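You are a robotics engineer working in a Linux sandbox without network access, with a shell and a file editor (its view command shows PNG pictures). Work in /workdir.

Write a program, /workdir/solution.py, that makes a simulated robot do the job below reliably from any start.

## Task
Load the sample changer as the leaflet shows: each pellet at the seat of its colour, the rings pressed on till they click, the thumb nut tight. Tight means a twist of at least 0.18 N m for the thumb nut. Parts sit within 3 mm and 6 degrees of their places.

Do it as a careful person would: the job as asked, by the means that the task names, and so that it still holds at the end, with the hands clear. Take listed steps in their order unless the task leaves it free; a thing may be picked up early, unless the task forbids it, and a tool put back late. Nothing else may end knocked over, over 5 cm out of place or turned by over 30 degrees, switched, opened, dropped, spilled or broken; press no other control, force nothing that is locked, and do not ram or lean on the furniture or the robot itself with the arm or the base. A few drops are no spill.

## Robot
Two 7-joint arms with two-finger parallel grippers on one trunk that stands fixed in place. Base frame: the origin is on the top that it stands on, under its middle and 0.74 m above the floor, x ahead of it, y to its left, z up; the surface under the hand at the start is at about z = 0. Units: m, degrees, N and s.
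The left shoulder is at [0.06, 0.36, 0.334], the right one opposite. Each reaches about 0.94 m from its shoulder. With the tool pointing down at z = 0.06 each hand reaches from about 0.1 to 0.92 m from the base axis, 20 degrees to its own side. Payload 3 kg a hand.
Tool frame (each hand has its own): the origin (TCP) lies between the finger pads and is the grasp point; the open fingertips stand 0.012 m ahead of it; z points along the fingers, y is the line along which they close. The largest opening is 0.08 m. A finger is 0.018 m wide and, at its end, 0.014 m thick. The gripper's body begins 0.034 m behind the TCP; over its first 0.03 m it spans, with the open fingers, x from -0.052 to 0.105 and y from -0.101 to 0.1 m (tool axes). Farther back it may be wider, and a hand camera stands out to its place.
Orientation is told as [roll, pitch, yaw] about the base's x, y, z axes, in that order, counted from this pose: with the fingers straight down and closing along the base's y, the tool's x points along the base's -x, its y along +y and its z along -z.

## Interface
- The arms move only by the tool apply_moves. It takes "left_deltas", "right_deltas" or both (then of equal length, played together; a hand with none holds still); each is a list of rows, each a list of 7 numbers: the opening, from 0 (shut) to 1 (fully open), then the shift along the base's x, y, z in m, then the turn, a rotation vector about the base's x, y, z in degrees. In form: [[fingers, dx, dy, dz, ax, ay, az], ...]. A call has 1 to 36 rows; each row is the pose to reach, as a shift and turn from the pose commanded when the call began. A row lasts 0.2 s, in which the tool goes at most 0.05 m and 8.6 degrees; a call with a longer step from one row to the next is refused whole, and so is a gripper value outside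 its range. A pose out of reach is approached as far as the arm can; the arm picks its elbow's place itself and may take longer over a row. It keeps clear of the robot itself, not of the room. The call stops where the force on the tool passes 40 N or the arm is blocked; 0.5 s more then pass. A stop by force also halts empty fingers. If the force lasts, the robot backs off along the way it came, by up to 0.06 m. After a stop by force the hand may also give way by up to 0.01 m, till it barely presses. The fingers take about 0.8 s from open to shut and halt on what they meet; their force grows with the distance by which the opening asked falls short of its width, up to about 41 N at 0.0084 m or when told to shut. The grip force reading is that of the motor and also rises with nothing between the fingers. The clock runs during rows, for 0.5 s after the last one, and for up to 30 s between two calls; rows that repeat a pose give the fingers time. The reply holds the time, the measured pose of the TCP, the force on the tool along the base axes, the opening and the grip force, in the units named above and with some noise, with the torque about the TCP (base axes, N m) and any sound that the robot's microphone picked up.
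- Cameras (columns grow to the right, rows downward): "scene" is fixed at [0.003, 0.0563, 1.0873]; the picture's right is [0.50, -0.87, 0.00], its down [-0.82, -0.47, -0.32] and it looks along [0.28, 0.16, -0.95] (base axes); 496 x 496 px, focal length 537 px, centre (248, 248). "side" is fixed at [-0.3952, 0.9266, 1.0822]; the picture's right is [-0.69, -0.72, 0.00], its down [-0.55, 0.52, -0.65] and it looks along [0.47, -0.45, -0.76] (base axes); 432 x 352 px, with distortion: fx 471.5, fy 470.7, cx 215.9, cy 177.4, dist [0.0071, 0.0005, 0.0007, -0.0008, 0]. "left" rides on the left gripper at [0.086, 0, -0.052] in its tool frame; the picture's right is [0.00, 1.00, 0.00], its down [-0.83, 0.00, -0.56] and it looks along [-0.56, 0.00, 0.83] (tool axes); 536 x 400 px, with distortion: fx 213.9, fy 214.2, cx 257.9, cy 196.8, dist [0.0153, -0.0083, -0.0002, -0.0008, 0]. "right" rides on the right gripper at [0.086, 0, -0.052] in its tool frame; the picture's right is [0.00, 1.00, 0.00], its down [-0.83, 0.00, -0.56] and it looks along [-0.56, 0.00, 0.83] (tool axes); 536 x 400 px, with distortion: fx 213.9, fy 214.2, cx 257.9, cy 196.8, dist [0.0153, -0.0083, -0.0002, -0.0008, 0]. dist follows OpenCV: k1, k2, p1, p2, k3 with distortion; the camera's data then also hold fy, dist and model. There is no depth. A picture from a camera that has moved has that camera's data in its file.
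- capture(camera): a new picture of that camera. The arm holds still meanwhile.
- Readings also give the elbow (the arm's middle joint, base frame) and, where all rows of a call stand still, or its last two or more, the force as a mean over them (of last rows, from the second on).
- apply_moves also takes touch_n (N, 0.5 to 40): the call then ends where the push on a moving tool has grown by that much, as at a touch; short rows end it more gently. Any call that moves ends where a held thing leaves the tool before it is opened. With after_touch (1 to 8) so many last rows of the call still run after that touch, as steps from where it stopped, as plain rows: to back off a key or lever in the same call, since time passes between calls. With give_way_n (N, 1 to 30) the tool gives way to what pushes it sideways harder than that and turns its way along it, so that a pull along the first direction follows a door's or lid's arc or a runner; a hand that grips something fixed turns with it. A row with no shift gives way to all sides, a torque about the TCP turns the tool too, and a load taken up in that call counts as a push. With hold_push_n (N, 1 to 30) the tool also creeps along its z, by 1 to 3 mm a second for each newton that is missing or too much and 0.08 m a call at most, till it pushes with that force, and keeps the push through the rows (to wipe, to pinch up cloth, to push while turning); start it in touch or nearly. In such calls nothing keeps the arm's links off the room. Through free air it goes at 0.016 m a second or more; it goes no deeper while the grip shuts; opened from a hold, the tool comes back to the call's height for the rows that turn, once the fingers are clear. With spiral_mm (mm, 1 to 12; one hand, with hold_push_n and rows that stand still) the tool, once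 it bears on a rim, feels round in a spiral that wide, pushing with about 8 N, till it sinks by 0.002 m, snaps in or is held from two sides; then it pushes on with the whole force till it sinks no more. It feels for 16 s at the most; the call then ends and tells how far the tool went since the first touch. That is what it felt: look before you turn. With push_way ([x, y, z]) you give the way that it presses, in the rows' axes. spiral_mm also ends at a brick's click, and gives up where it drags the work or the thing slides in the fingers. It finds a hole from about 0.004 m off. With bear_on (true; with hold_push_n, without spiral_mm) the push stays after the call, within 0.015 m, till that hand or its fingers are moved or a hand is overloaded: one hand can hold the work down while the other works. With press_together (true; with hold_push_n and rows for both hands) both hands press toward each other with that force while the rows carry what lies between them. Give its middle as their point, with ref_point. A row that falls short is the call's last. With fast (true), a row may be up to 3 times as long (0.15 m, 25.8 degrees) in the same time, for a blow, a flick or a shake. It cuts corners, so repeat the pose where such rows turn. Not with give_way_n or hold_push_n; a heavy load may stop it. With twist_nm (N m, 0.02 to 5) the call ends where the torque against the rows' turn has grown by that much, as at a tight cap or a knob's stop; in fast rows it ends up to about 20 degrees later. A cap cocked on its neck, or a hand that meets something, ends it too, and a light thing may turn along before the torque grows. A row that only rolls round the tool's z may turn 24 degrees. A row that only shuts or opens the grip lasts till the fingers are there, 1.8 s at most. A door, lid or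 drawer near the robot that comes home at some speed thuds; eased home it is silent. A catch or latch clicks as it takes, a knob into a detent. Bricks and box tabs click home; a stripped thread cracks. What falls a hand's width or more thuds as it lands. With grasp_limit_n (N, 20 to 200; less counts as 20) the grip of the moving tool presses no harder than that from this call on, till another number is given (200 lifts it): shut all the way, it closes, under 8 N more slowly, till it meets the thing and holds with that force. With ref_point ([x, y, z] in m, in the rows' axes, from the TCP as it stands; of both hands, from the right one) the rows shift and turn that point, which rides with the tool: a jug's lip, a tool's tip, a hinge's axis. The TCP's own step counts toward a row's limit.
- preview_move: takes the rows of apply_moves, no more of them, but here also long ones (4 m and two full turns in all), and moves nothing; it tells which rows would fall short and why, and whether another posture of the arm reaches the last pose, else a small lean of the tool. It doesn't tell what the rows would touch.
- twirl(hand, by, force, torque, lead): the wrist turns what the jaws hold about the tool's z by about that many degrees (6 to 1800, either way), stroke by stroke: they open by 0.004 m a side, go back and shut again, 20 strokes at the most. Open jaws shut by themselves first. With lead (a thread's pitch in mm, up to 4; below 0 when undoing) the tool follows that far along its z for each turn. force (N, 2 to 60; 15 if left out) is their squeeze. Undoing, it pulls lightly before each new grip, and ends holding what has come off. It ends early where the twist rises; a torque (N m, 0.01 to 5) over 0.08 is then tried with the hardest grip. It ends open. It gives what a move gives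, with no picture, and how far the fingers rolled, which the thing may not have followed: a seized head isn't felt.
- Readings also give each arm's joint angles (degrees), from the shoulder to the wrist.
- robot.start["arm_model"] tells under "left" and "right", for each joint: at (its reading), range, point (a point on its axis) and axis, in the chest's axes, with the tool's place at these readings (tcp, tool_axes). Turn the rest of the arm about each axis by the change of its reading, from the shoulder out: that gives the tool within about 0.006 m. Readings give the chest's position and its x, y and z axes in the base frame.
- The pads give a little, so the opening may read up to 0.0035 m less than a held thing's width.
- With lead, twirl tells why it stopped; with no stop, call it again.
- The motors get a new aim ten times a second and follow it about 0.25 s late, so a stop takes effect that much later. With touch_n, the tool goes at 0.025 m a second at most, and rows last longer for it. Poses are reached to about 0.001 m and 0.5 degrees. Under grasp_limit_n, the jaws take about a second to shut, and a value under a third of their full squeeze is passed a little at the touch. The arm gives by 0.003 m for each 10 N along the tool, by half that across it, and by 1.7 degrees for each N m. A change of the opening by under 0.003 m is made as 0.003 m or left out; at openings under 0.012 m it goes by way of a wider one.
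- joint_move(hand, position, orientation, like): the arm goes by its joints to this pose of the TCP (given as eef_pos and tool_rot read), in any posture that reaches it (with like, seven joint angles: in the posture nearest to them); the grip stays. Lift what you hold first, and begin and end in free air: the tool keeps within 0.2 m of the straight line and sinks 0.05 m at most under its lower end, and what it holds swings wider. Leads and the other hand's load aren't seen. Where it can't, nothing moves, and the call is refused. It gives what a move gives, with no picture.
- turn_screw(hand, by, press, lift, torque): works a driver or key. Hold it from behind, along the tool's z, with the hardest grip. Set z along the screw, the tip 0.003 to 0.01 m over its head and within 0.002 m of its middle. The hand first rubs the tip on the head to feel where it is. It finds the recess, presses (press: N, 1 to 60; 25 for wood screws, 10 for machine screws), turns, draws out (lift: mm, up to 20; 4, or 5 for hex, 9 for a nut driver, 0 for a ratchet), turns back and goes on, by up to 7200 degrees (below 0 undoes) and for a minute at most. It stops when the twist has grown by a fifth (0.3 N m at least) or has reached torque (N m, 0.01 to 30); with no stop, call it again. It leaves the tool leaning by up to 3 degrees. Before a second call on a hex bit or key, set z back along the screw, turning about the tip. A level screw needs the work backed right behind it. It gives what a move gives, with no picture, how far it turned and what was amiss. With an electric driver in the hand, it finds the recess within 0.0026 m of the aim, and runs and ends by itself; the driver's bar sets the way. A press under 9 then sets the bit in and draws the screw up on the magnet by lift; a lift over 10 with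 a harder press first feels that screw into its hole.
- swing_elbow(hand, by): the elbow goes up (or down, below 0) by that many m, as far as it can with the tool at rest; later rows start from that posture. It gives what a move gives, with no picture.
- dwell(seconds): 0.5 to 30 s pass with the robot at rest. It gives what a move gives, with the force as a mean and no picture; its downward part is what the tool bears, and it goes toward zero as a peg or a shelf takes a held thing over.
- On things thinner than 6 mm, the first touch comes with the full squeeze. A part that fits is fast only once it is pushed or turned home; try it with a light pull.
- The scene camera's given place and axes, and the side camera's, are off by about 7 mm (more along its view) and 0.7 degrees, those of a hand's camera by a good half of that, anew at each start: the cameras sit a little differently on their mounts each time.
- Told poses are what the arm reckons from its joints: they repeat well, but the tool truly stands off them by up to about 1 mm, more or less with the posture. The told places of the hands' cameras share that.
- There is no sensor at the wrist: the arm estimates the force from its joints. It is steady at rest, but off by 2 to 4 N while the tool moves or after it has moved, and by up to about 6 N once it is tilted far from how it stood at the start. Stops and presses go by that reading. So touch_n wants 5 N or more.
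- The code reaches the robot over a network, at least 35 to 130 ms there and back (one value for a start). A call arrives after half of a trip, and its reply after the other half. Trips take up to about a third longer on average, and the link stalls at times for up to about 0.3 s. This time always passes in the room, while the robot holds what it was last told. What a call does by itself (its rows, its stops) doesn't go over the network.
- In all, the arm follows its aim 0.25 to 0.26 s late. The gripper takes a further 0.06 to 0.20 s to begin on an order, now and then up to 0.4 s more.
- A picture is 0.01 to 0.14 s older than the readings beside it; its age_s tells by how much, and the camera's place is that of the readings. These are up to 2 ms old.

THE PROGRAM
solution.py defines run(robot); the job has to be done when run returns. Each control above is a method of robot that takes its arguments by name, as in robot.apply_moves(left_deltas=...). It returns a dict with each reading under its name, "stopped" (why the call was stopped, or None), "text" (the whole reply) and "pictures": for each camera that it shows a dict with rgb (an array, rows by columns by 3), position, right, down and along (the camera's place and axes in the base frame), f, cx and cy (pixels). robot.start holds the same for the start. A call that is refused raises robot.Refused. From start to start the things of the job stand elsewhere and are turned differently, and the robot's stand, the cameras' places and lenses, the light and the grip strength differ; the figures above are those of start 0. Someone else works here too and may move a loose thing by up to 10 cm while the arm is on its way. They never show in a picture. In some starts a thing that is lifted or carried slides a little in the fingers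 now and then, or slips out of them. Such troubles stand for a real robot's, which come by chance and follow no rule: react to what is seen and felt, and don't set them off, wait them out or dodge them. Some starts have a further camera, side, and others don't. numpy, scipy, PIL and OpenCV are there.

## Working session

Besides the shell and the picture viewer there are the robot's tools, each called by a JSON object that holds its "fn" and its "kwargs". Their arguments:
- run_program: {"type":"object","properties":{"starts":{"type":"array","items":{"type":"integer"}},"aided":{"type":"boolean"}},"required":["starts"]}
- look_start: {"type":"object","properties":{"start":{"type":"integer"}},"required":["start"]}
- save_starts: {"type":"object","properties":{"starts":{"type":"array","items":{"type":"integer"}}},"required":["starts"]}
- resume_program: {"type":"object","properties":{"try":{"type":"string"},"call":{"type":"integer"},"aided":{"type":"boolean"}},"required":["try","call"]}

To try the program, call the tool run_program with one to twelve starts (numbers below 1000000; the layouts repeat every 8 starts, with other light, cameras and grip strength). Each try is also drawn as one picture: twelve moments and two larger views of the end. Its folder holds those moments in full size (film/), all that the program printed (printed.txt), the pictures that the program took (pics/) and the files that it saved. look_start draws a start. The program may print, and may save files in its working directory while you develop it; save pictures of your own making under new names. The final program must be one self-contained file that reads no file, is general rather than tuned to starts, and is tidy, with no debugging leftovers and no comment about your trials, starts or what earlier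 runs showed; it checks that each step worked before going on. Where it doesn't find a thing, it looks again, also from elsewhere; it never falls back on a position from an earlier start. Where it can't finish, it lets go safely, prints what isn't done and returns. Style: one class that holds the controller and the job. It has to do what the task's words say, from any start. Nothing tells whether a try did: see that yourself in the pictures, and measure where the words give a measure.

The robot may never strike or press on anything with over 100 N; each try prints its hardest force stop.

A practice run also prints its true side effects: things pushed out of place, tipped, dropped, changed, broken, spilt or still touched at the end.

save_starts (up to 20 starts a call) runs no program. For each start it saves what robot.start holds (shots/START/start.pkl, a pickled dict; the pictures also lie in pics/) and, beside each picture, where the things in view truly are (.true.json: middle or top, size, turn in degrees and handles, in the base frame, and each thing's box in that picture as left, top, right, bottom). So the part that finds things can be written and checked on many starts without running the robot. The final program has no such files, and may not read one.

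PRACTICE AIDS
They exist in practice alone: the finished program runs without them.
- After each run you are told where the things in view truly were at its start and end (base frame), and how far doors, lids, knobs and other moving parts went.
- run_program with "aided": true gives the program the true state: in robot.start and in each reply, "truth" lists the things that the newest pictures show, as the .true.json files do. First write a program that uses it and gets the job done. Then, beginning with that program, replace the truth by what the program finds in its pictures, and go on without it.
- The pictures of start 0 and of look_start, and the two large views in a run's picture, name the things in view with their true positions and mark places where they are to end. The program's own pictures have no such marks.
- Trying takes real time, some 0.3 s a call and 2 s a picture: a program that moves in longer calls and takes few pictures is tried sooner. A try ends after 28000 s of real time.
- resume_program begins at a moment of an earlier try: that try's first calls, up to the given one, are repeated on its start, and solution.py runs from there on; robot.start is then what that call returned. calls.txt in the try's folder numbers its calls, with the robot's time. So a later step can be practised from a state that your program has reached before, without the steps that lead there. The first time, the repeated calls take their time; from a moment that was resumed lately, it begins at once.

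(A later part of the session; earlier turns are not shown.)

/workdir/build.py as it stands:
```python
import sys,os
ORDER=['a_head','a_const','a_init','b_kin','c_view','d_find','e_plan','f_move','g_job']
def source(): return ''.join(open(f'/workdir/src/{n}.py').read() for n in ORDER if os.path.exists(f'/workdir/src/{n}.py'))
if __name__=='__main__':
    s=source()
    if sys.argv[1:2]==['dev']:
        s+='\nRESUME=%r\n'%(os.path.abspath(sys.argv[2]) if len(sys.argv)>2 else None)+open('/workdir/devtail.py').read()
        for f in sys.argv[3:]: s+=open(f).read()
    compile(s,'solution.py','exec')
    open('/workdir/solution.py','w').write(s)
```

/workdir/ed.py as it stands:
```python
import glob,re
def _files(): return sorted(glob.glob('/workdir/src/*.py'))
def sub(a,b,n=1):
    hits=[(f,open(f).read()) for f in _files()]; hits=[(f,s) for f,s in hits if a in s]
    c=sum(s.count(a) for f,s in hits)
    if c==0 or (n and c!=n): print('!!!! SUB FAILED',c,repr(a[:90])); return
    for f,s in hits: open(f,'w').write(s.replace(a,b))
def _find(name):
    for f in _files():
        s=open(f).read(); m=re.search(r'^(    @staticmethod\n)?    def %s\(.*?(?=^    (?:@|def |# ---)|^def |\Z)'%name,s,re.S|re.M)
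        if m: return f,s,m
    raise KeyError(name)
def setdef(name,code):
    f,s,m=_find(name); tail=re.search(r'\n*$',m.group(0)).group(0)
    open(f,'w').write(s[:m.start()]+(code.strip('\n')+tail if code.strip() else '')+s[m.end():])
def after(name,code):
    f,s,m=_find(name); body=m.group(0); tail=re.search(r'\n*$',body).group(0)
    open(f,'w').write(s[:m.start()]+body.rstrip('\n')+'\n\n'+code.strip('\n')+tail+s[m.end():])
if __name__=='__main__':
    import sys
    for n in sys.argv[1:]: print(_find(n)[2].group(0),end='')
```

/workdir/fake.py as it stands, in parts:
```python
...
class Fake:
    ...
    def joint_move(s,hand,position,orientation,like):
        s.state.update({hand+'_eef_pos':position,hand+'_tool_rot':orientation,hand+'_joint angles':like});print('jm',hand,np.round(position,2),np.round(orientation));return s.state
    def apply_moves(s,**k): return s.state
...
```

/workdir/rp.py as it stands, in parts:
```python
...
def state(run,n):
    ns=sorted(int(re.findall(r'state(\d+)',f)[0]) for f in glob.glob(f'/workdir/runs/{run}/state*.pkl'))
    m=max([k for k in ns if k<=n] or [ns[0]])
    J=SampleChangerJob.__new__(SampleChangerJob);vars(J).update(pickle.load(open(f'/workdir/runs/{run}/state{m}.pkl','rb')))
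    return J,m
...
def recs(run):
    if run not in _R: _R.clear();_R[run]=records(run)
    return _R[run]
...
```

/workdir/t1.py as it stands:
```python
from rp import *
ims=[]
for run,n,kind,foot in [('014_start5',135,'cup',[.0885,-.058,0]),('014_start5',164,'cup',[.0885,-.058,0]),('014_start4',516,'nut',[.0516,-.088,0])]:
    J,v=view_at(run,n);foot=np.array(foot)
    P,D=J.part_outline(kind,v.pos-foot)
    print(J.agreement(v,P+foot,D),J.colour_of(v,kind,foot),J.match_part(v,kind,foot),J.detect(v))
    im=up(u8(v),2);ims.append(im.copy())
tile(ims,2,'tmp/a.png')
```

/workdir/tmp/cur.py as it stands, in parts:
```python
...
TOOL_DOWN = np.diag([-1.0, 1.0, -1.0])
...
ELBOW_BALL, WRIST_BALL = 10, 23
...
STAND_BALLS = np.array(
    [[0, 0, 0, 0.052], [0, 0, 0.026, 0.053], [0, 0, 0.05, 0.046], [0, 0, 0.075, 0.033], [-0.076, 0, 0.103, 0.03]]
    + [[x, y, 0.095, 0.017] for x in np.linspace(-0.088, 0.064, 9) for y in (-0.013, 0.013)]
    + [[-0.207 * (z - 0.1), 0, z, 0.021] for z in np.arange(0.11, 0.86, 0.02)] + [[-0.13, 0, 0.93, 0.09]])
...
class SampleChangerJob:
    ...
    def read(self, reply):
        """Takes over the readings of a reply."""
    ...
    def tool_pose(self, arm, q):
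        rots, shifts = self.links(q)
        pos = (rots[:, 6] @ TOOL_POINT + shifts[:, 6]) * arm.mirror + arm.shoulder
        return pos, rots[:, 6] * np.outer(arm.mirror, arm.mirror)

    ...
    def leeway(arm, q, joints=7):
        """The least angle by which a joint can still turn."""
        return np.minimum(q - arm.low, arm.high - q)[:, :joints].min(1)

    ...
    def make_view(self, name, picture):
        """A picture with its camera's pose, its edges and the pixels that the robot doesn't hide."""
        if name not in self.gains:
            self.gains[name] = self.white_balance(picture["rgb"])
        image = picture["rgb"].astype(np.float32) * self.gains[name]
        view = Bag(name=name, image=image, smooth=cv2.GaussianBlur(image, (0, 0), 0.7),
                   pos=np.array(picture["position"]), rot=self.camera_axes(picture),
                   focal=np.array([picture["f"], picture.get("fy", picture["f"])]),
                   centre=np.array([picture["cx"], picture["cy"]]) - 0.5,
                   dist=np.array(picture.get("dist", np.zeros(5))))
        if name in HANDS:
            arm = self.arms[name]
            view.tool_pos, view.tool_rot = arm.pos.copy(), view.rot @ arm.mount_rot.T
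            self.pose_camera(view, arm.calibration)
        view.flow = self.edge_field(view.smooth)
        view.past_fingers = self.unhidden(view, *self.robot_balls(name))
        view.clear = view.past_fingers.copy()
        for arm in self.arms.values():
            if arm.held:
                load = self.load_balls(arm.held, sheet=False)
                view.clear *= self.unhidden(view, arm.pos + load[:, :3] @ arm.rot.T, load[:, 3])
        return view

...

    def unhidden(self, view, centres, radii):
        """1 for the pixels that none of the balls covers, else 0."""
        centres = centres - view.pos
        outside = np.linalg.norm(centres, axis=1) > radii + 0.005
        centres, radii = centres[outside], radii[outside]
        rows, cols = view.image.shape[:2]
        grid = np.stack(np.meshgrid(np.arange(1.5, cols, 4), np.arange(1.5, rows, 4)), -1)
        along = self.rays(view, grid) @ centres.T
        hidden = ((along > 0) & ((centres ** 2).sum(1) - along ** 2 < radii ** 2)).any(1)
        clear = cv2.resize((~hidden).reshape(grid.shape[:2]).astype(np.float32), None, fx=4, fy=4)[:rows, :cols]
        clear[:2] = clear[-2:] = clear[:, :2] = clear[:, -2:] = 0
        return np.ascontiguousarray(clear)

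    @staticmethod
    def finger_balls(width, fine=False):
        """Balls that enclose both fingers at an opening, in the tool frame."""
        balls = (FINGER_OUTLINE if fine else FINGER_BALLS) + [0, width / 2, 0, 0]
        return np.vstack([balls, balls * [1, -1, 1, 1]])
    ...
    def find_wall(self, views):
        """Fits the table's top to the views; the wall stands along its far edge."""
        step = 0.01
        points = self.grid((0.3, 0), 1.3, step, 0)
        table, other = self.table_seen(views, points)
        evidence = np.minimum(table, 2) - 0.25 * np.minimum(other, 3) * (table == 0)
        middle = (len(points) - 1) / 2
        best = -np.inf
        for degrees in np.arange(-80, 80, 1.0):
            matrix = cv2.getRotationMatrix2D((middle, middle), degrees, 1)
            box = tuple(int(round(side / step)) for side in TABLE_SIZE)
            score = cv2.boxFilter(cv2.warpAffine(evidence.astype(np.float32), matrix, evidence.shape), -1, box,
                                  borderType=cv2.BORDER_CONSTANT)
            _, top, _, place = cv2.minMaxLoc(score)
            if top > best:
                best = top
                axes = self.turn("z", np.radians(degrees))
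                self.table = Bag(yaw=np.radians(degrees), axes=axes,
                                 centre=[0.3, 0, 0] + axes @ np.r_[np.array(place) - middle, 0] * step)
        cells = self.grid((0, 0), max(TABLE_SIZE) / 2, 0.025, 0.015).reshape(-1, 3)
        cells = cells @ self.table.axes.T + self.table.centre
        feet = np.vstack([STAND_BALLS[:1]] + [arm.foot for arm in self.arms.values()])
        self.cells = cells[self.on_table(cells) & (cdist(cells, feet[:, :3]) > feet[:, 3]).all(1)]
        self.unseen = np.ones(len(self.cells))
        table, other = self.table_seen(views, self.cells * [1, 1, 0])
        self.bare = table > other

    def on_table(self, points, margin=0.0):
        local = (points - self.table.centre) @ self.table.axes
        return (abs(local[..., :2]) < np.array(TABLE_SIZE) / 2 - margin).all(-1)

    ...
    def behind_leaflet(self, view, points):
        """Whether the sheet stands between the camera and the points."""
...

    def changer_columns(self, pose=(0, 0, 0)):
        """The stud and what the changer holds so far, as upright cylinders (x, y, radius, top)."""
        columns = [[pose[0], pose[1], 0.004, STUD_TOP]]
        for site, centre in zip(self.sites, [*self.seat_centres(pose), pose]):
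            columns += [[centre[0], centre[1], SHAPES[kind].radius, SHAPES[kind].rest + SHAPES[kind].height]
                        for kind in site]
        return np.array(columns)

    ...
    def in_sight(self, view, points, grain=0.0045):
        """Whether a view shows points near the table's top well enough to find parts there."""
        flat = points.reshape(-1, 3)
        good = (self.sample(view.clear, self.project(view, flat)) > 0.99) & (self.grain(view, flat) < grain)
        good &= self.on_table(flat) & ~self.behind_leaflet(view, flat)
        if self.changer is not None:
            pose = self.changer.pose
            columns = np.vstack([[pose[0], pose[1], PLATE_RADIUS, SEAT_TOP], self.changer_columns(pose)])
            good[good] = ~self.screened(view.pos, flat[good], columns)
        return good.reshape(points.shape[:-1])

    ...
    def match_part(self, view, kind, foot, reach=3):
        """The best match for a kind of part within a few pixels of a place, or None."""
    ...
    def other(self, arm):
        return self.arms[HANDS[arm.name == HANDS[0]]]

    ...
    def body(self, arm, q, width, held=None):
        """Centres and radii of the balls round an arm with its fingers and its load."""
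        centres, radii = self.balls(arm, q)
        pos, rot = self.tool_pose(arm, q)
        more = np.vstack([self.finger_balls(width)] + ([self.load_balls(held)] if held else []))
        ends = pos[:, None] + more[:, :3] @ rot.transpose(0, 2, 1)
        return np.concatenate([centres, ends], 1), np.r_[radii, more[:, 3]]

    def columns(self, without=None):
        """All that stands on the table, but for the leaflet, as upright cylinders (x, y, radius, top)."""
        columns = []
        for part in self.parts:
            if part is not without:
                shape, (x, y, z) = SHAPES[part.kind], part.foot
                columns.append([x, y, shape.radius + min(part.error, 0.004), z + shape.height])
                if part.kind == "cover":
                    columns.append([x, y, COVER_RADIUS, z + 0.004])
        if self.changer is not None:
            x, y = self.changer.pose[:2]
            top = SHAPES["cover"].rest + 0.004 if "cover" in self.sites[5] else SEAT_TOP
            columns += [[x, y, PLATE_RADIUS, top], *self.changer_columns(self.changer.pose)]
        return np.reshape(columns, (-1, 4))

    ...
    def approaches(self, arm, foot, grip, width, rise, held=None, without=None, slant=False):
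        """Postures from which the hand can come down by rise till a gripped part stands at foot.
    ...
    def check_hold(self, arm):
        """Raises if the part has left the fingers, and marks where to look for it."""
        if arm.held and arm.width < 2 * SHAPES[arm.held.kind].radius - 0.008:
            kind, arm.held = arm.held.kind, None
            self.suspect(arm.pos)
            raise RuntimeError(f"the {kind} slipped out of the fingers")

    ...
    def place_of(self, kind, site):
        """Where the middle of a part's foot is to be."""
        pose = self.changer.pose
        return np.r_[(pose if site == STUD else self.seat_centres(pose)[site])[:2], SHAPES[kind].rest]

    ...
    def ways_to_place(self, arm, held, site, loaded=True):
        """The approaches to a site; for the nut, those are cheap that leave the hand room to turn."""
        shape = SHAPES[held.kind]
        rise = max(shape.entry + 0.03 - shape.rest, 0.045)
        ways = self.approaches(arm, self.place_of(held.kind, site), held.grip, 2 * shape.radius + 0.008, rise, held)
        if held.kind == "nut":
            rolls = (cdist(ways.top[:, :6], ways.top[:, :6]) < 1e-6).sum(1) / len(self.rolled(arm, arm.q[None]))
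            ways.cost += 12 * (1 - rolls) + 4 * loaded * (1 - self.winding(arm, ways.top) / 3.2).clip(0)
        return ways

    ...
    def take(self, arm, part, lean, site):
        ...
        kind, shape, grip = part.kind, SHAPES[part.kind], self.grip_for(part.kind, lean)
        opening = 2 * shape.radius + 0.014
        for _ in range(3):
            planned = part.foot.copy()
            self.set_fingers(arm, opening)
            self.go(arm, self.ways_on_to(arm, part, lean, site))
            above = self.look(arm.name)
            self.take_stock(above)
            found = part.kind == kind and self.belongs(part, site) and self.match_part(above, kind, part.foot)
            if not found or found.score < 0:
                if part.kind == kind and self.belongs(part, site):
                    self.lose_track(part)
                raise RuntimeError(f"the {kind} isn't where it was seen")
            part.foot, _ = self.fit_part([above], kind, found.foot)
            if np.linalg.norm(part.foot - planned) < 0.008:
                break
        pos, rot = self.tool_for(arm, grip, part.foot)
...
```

View /workdir/tmp/a.png

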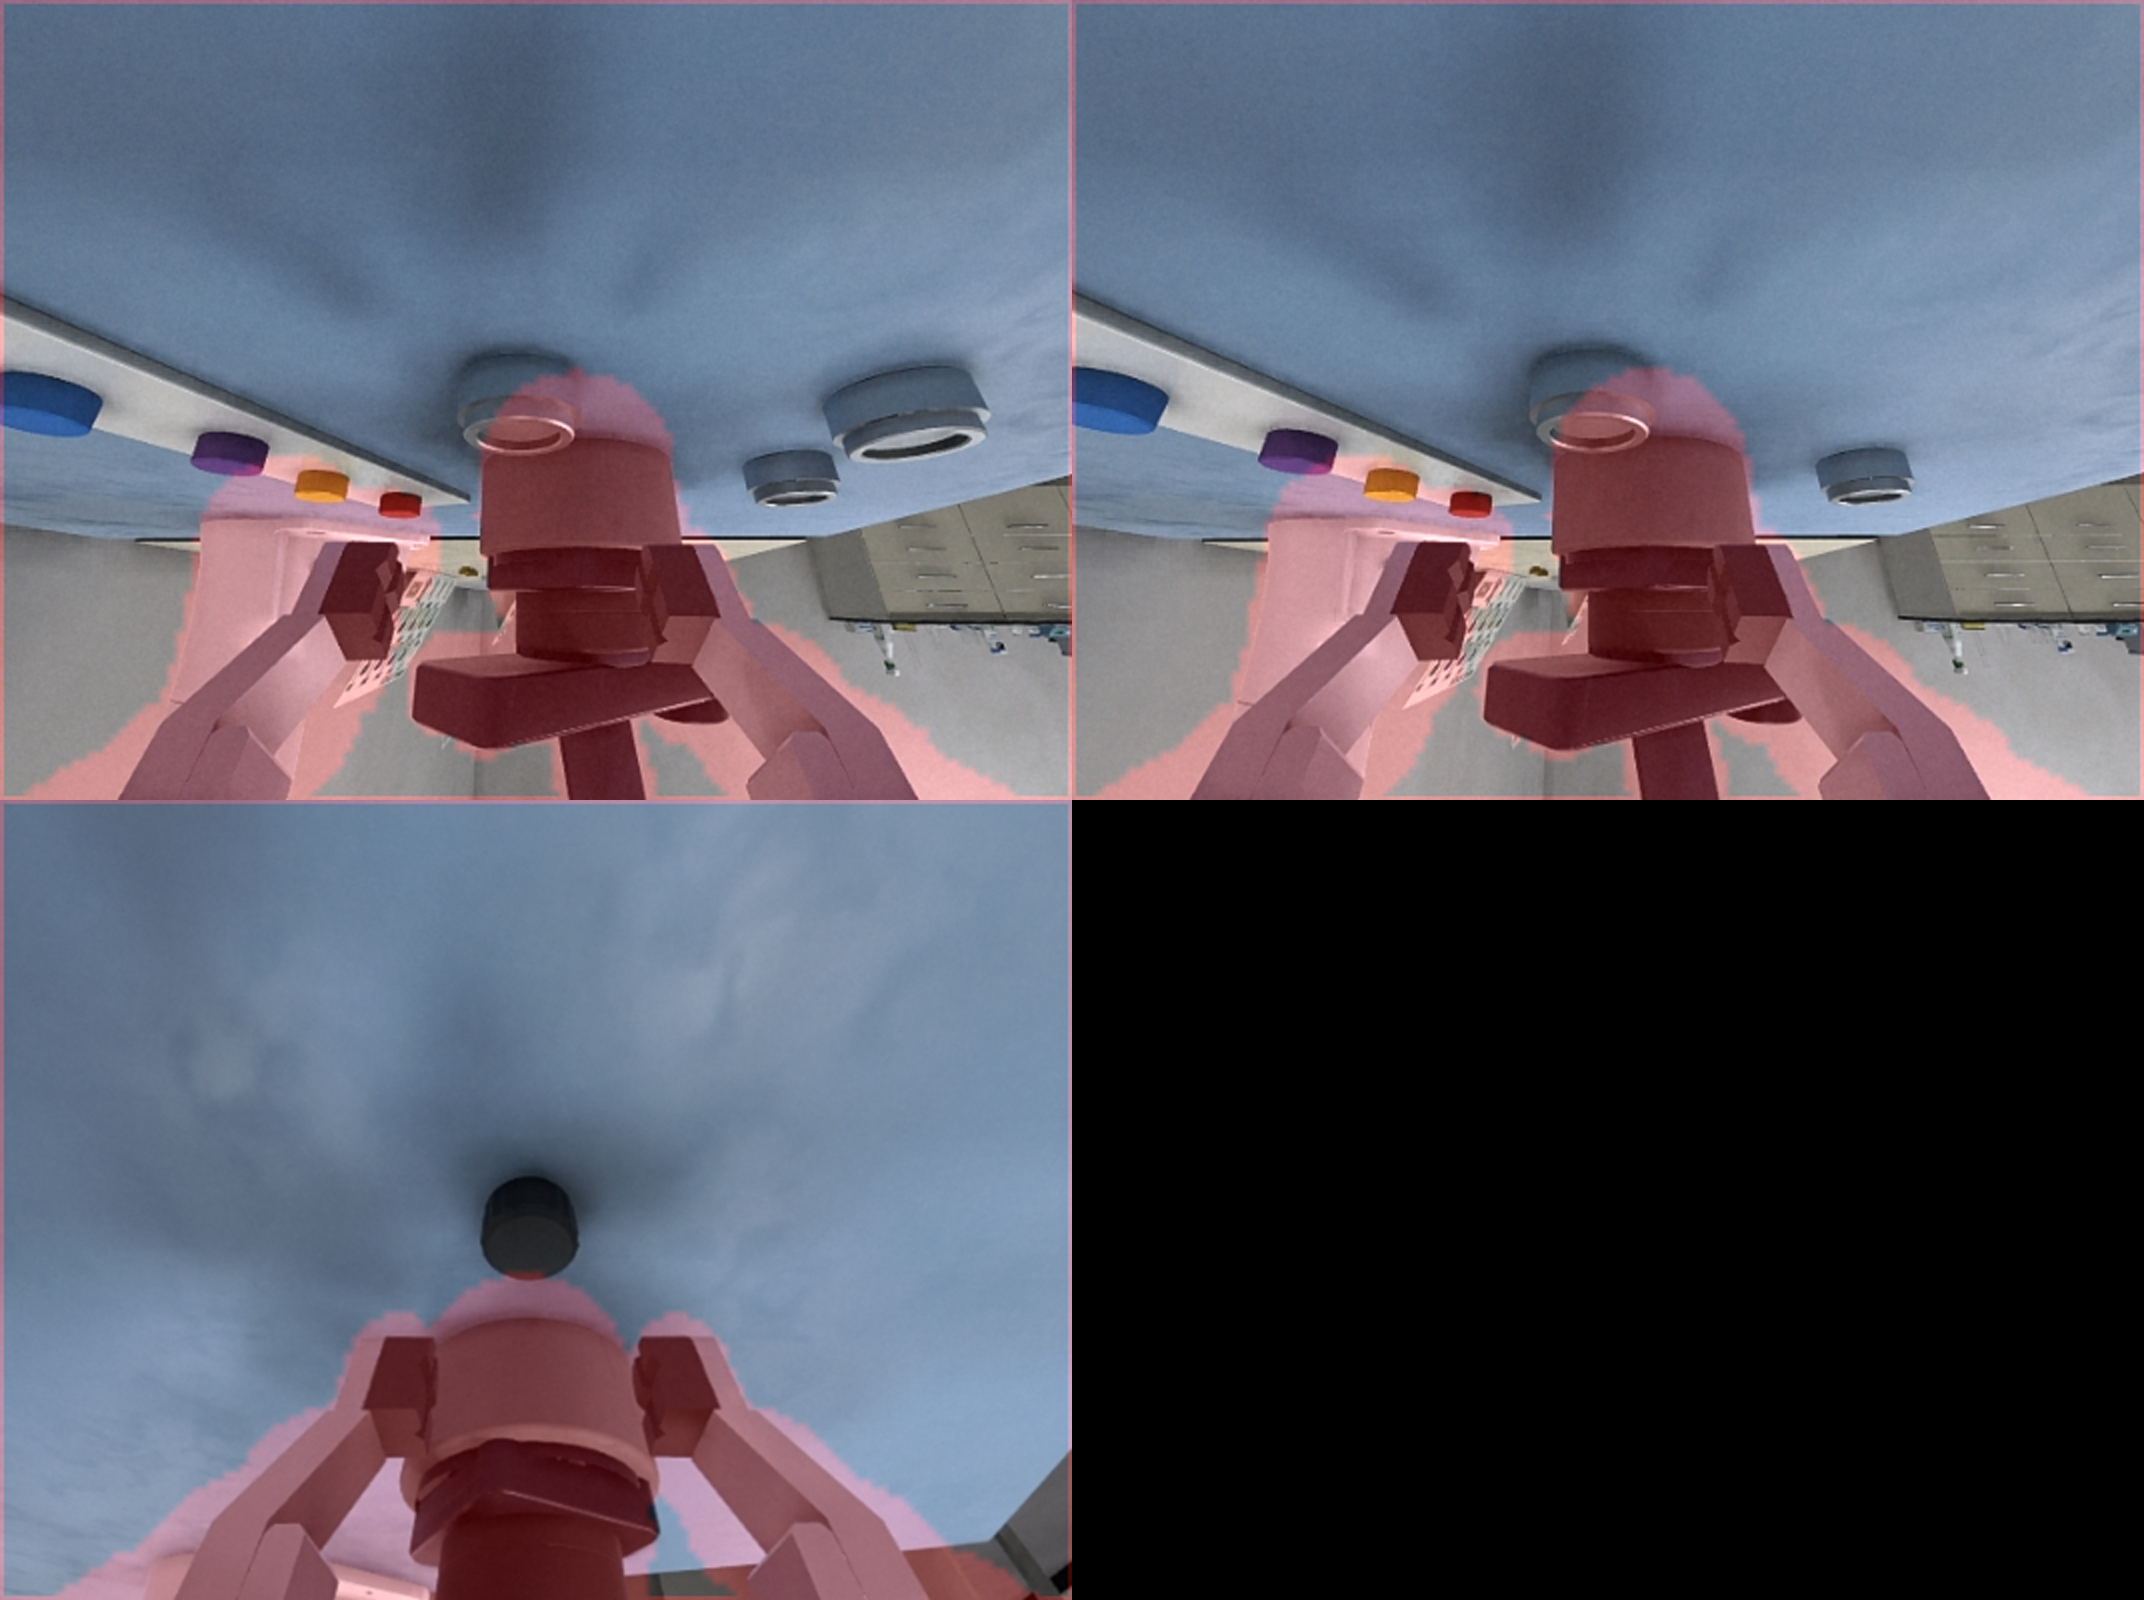

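```bash
cd /workdir; cat > e1.py <<'EOF'
from ed import *
setdef('unhidden','''
    def unhidden(self, view, centres, radii):
        """1 for the pixels in which none of the balls stands in front of what may stand on the table, else 0."""
        centres = centres - view.pos
        outside = np.linalg.norm(centres, axis=1) > radii + 0.005
        centres, radii = centres[outside], radii[outside]
        rows, cols = view.image.shape[:2]
        grid = np.stack(np.meshgrid(np.arange(1.5, cols, 4), np.arange(1.5, rows, 4)), -1)
        rays = self.rays(view, grid)
        along = rays @ centres.T
        chords = radii ** 2 + along ** 2 - (centres ** 2).sum(1)
        heights = view.pos[2] + (along - np.sqrt(chords.clip(0))) * rays[:, 2:]
        hidden = ((along > 0) & (chords > 0) & ((heights > 0.026) | (along < 0.14))).any(1)
        clear = cv2.resize((~hidden).reshape(grid.shape[:2]).astype(np.float32), None, fx=4, fy=4)[:rows, :cols]
        clear[:2] = clear[-2:] = clear[:, :2] = clear[:, -2:] = 0
        return np.ascontiguousarray(clear)
''')
sub('''        good &= self.on_table(flat) & ~self.behind_leaflet(view, flat)
''','''        good &= self.on_table(flat) & ~self.behind_leaflet(view, flat) & ~self.under_robot(flat)
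''')
sub('''        feet = np.vstack([STAND_BALLS[:1]] + [arm.foot for arm in self.arms.values()])
        self.cells = cells[self.on_table(cells) & (cdist(cells, feet[:, :3]) > feet[:, 3]).all(1)]
''','''        self.cells = cells[self.on_table(cells) & ~self.under_robot(cells)]
''')
after('on_table','''
    def under_robot(self, points):
        feet = np.vstack([STAND_BALLS[:1]] + [arm.foot[arm.foot[:, 2] < 0.03] for arm in self.arms.values()])
        return (cdist(points[:, :2], feet[:, :2]) < feet[:, 3]).any(1)
''')
sub('''    def changer_columns(self, pose=(0, 0, 0)):''','''    def changer_columns(self, pose=(0, 0, 0), without=None):''')
sub('''                        for kind in site]''','''                        for kind in site if kind != without]''')
sub('''*self.changer_columns(self.changer.pose)]''','''*self.changer_columns(self.changer.pose, without)]''')
sub('''        ways = self.approaches(arm, self.place_of(held.kind, site), held.grip, 2 * shape.radius + 0.008, rise, held)
''','''        ways = self.approaches(arm, self.place_of(held.kind, site), held.grip, 2 * shape.radius + 0.008, rise, held,
                               "nut")
''')
sub('''self.match_part(above, kind, part.foot)''','''self.match_part(above, kind, part.foot, 9)''')
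EOF
python e1.py; python t1.py | cut -c1-200; sed -n 140,175p runs/014_start5/log.txt | cut -c1-200
```

```text
0.6586771021172032 grey namespace(kind='cup', colour='grey', foot=array([ 0.09  , -0.0595,  0.    ]), score=np.float64(0.26266341070232335), missed=0, error=0.0024949336585963103) [namespace(kind='pel
0.6097487188638343 grey namespace(kind='cup', colour='grey', foot=array([ 0.09  , -0.0595,  0.    ]), score=np.float64(0.25448343473050206), missed=0, error=0.002455125927461105) [namespace(kind='pell
0.8577164603147103 black namespace(kind='nut', colour='black', foot=array([ 0.0516, -0.088 ,  0.    ]), score=np.float64(0.15771646031471032), missed=0, error=0.0018528562729210375) [namespace(kind='n
> place (left)
   #87 t154 r1.7 joint l dq[0 0 0 0 0 0 0]  -> [ 189.7 -206.    80.5] [  2.7   5.1 -91.7] F[ 1.1 -0.9 -0.8] w0.0393  
   #88 t156 r1.3 joint l dq[0 0 0 0 0 0 0]  -> [ 315.6 -270.2  157.3] [  3.6   4.4 -65. ] F[ 0.7 -0.5 -3.5] w0.0393  
   #89 t157 r1.1 joint l dq[-1  0  1  1 -1 -1  0]  -> [ 360.  -305.3   93.7] [  0.   -0.3 -51.7] F[0.3 0.8 1. ] w0.0393  
 = measure_grip (view91, {kind=cup colour=grey grip=[-0.0008 -0.     -0.0189  0.    ] site=4 tries=1}) -> ([-0.0006 -0.0004 -0.0189 -0.0005], 0.4572) cpu0.2
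 = fit_changer (view91, [ 0.3352 -0.2503  0.1122  0.    ]) -> ([ 0.335  -0.2504  0.1091  0.0003], 0.8901) cpu0.0
   #92 t160 r1.8 apply l n1 g0.00 d[  0.6  -1.  -25.1] {'touch_n': 8} -> [ 361.1 -306.9   68.2] [  0.1   0.4 -51.7] F[ 1.6 -0.9  0.1] w0.0393  
   #93 t162 r1.5 apply l n4 g0.00 d[ -0.2   0.5 -11.5] {'touch_n': 8} -> [ 360.9 -306.7   57.9] [  0.1   0.2 -51.8] F[ 0.9 -1.1 -0.1] w0.0393  
   #94 t164 r2.8 apply l n11 g0.00 d[  0.    0.  -12.7] {'touch_n': 8} -> [ 360.8 -306.5   48.7] [  0.    0.2 -51.8] F[ 2.2 -0.3  1.9] w0.0393 STOP stopped in row 11 (left hand): the force on the tool
   #95 t166 r0.7 apply l n1 g0.60 d[0. 0. 0.]  -> [ 360.8 -306.5   48.6] [  0.    0.2 -51.8] F[ 2.3 -0.7  1.3] w0.0484  
   #96 t167 r0.9 apply l n4 g0.60 d[ 0.   0.  45.3]  -> [ 361.  -306.    93.9] [  0.1   0.2 -51.8] F[ 3.1 -0.3 -0.1] w0.0484  
 = fit_changer (view98, [ 0.335  -0.2504  0.1091  0.    ]) -> ([ 0.3351 -0.2504  0.1098  0.0002], 0.8679) cpu0.0
 = fit_part ((view98), cup) -> ([ 0.3601 -0.306   0.0306], 0.6934) cpu0.0
 = fit_part ((view98), cup) -> ([ 0.36   -0.3059  0.0308], 0.6815) cpu0.0
 = fit_part ((view98), cup) -> ([ 0.36   -0.3059  0.0341], 0.307) cpu0.0
 = inspect (left, cup) -> [ 0.3601 -0.306   0.0306] cpu0.1
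state 98
 = choose (cup, (0, 1, 2, 3)) -> (left, {kind=cup colour=grey foot=[ 0.151  -0.2429 -0.    ] score=0.08414 missed=0 error=0.003525}, 0, 3) cpu0.9
> take (left, {kind=cup colour=grey foot=[ 0.151  -0.2429 -0.    ] score=0.08414 missed=0 error=0.003525}, 0, 3)
   #99 t170 r1.1 apply l n1 g0.67 d[0. 0. 0.]  -> [ 360.9 -306.2   94. ] [  0.    0.2 -51.8] F[ 3.2 -0.4 -0.2] w0.0543  
> make_way (left, arr(2, 7))
   #100 t174 r1.8 joint r dq[ 2  2  0  0 -1 -2  2]  -> [-241.4 -161.8  454.1] [  0.    0.1 151.1] F[1.5 0.3 1.7] w0.0800  
   #101 joint_move REFUSED it found no way there; nothing moved
   #102 t175 r0.8 joint l dq[ 0  0  0  0  0 -1  0]  -> [ 255.1 -283.8   80.4] [  0.1   0.2 -95.4] F[ 2.4 -1.6 -0.9] w0.0543  
   #103 joint_move REFUSED it found no way there; nothing moved
   #104 joint_move REFUSED it found no way there; nothing moved
> make_way (left, arr(2, 7))
   #105 joint_move REFUSED it found no way there; nothing moved
   #106 joint_move REFUSED it found no way there; nothing moved
   #107 joint_move REFUSED it found no way there; nothing moved
> make_way (left, arr(2, 7))
   #108 joint_move REFUSED it found no way there; nothing moved
   #109 joint_move REFUSED it found no way there; nothing moved
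   #110 joint_move REFUSED it found no way there; nothing moved
! take the left arm finds no free way
state 110
```

```bash
cd /workdir; cat > t2.py <<'EOF'
from rp import *
import sys
for run in sys.argv[1:]:
    R=recs(run)
    for n,(name,kw,o) in enumerate(R):
        if isinstance(o,str):
            J,m=state(run,n)
            for k in range(max(n-40,0),n):
                if isinstance(R[k][2],dict): J.read(R[k][2])
            a=J.arms[kw['hand']];q=np.radians(kw['like'])[None]
            c,r=J.body(a,q,a.width);o2=J.other(a)
            def g(B):
                d=cdist(c[0,ELBOW_BALL:],B[:,:3])-B[:,3]-r[ELBOW_BALL:,None];i,j=np.unravel_index(d.argmin(),d.shape);return '%.3f(%d,%d)'%(d.min(),i+ELBOW_BALL,j)
            oc,orr=J.body(o2,o2.q[None],o2.width)
            print(run,n,o[:30],a.name,np.round(kw['position'],3),np.round(kw['orientation']),np.round(kw['like']),'leeway %.2f'%J.leeway(a,q)[0],'stand',g(STAND_BALLS),'ofoot',g(o2.foot),'foot',g(a.foot),'other',g(np.c_[oc[0],orr]))
EOF
python t2.py 014_start5 014_start4
```

```text
014_start5 101 it found no way there; nothing left [ 0.198 -0.268  0.076] [  -0.    0. -100.] [ 75.  37.   3. 105.  -3.  38. -21.] leeway 1.08 stand 0.103(13,43) ofoot 0.024(41,5) foot 0.092(10,10) other 0.027(41,0)
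014_start5 103 it found no way there; nothing left [ 0.151 -0.243  0.074] [   0.    0. -101.] [ 67.  34.  15. 113. -15.  35. -10.] leeway 1.06 stand 0.091(21,35) ofoot 0.028(33,5) foot 0.092(10,10) other 0.030(33,0)
014_start5 104 it found no way there; nothing left [ 0.151 -0.243  0.074] [  0.   0. -99.] [ 52.  38.  29. 112. -29.  38.   2.] leeway 1.07 stand 0.104(22,33) ofoot 0.028(30,6) foot 0.092(10,10) other 0.031(33,0)
014_start5 105 it found no way there; nothing left [ 0.151 -0.243  0.074] [   0.    0. -104.] [ 81.  33.   0. 114.  -0.  34. -22.] leeway 1.05 stand 0.085(21,35) ofoot 0.027(33,5) foot 0.092(10,10) other 0.029(33,0)
014_start5 106 it found no way there; nothing left [ 0.151 -0.243  0.074] [   0.    0. -101.] [ 67.  34.  15. 113. -15.  35. -10.] leeway 1.06 stand 0.091(21,35) ofoot 0.028(33,5) foot 0.092(10,10) other 0.030(33,0)
014_start5 107 it found no way there; nothing left [ 0.151 -0.243  0.074] [  0.   0. -99.] [ 52.  38.  29. 112. -29.  38.   2.] leeway 1.07 stand 0.104(22,33) ofoot 0.028(30,6) foot 0.092(10,10) other 0.031(33,0)
014_start5 108 it found no way there; nothing left [ 0.151 -0.243  0.074] [   0.    0. -104.] [ 81.  33.   0. 114.  -0.  34. -22.] leeway 1.05 stand 0.085(21,35) ofoot 0.027(33,5) foot 0.092(10,10) other 0.029(33,0)
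014_start5 109 it found no way there; nothing left [ 0.151 -0.243  0.074] [   0.    0. -101.] [ 67.  34.  15. 113. -15.  35. -10.] leeway 1.06 stand 0.091(21,35) ofoot 0.028(33,5) foot 0.092(10,10) other 0.030(33,0)
014_start5 110 it found no way there; nothing left [ 0.151 -0.243  0.074] [  0.   0. -99.] [ 52.  38.  29. 112. -29.  38.   2.] leeway 1.07 stand 0.104(22,33) ofoot 0.028(30,6) foot 0.092(10,10) other 0.031(33,0)
014_start5 446 it found no way there; nothing right [ 0.301 -0.207  0.12 ] [  1. -17. -13.] [  3.   3.  56. 162. 118. -21. -48.] leeway 0.21 stand 0.186(25,30) ofoot 0.370(23,10) foot 0.093(10,10) other 0.152(22,42)
014_start4 22 it found no way there; nothing left [0.192 0.199 0.648] [  1. -24. -34.] [ 49. -64.   3. 125.  -4.  96.  16.] leeway 0.61 stand 0.177(23,61) ofoot 0.538(50,10) foot 0.091(10,10) other 0.089(50,27)
014_start4 355 it found no way there; nothing right [0.136 0.222 0.071] [ 0.  0. 93.] [ 83.  30.  -0. 119.   0.  31. -10.] leeway 0.96 stand 0.063(21,35) ofoot 0.037(33,5) foot 0.092(10,10) other 0.037(27,6)
014_start4 421 it found no way there; nothing right [0.17  0.208 0.131] [-6.  5. 71.] [ 42.  31.  41. 115. -32.  52.  30.] leeway 1.04 stand 0.111(22,35) ofoot 0.024(41,6) foot 0.092(10,10) other 0.024(30,1)
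```

```bash
cd /workdir; cat > t3.py <<'EOF'
from rp import *
import sys
rows=[]
for run in sys.argv[1:]:
    R=recs(run);J,m=state(run,0)
    for n,(name,kw,o) in enumerate(R):
        h=kw.get('hand') or ('left' if 'left_deltas' in kw else 'right' if 'right_deltas' in kw else None)
        if isinstance(o,dict): J.read(o)
        if h is None: continue
        a=J.arms[h];q=np.radians(kw['like'])[None] if 'like' in kw else a.q[None]
        c,r=J.body(a,q,a.width);o2=J.other(a)
        def g(B,lo=ELBOW_BALL):
            d=cdist(c[0,lo:],B[:,:3])-B[:,3]-r[lo:,None];i,j=np.unravel_index(d.argmin(),d.shape);return d.min(),i+lo,j
        oc,orr=J.body(o2,o2.q[None],o2.width)
        own=np.linalg.norm(c[0,WRIST_BALL:,None]-c[0,None,:11],axis=2)-r[WRIST_BALL:,None]-r[:11]
        rows.append((run,n,name[:5],isinstance(o,str),g(STAND_BALLS),g(o2.foot),g(a.foot[a.foot[:,2]<.15]),g(np.c_[oc[0],orr][5:]),(own.min(),*np.unravel_index(own.argmin(),own.shape))))
for k,nm in zip(range(4,9),['stand','ofoot','foot','other','own']):
    for typ in ('joint','apply'):
        s=sorted([r for r in rows if r[2]==typ],key=lambda r:r[k][0])[:(22 if typ=='joint' else 5)]
        print(nm,typ,' '.join('%s%.0f(%d,%d)'%('X' if r[3] else '',r[k][0]*1e3,r[k][1],r[k][2]) for r in s))
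EOF
python t3.py 014_start5 014_start4
```

```text
stand joint 16(23,31) 20(35,36) 26(42,38) 26(32,24) 27(32,17) 28(23,32) 29(50,22) 29(36,41) 31(23,31) 31(50,21) 32(33,61) 32(52,21) 35(54,19) 36(13,42) 37(13,43) 38(42,22) 38(36,45) 41(23,30) 41(31,61) 44(42,22) 45(32,22) 46(50,21)
stand apply 2(32,17) 3(32,17) 7(32,17) 8(23,29) 8(23,29)
ofoot joint 21(36,6) X24(41,6) X24(41,5) X27(33,5) X27(33,5) X28(33,5) X28(33,5) X28(33,5) X28(30,6) X28(30,6) X28(30,6) 29(27,10) 34(33,5) 34(41,5) 36(30,9) X37(33,5) 37(30,6) 38(27,9) 40(27,10) 41(32,7) 43(41,6) 44(41,5)
ofoot apply 27(32,11) 27(32,11) 33(33,4) 33(33,5) 34(50,11)
foot joint 80(50,8) 83(35,4) 92(35,4) 104(35,4) 104(35,4) 105(41,4) 107(35,4) 108(35,4) 108(35,4) 112(35,4) 113(35,4) 114(35,4) 116(35,4) 117(41,4) 120(35,4) 123(41,4) 127(41,4) X127(36,4) 132(41,4) 135(41,4) 138(35,4) 143(41,4)
foot apply 68(41,8) 68(41,8) 73(41,8) 80(50,8) 83(35,4)
other joint 35(54,22) 36(54,22) X37(27,1) 37(27,1) 38(27,0) 40(32,22) X42(27,0) X42(27,0) X42(27,0) X42(27,0) X42(27,0) X42(27,0) X42(27,0) X42(27,0) 43(27,0) 44(27,0) 46(23,1) 48(30,0) 50(27,0) 50(27,37) 53(27,37) 55(42,2)
other apply 37(27,1) 40(27,1) 44(27,0) 47(27,0) 48(27,0)
own joint 39(0,6) 41(0,6) 48(2,6) 51(2,6) 53(0,4) 55(0,4) 56(0,4) 57(0,4) 58(2,6) 58(2,6) 58(2,6) 63(0,4) 63(0,4) 66(0,6) 66(0,4) 67(0,4) 68(0,4) 70(4,4) 71(12,3) 71(0,4) 74(2,6) 78(0,6)
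own apply 40(0,6) 40(0,6) 41(0,6) 41(0,6) 44(0,6)
```

```bash
cd /workdir; cat > e2.py <<'EOF'
from ed import *
setdef('swing','''
    def swing(self, arm, q):
        """One joint move, or rows along the same way if that is refused; tells whether it ended as asked."""
        pos, rot = self.tool_pose(arm, q[None])
        angles = Rotation.from_matrix(rot[0] @ TOOL_DOWN).as_euler("xyz", degrees=True)
        try:
            reply, leeway = self.robot.joint_move(hand=arm.name, position=pos[0].tolist(), orientation=angles.tolist(),
                                                  like=np.degrees(q).tolist()), 0.2
        except self.robot.Refused:
            count = min(2 + int(abs(q - arm.q).sum() / 0.07), 36)
            places, turns = self.tool_pose(arm, np.linspace(arm.q, q, count + 1)[1:])
            turns = Rotation.from_matrix(turns @ arm.rot.T).as_rotvec(degrees=True)
            rows = np.c_[np.full(count, arm.fingers), places - arm.pos, turns]
            reply, leeway = self.robot.apply_moves(**{arm.name + "_deltas": rows.tolist()}), 0.45
        self.read(reply)
        self.check_hold(arm)
        return not reply["stopped"] and abs(arm.q - q).max() < leeway and np.linalg.norm(arm.pos - pos[0]) < 0.012
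''')
EOF
python e2.py; python build.py dev
```

```text
(no output)
```

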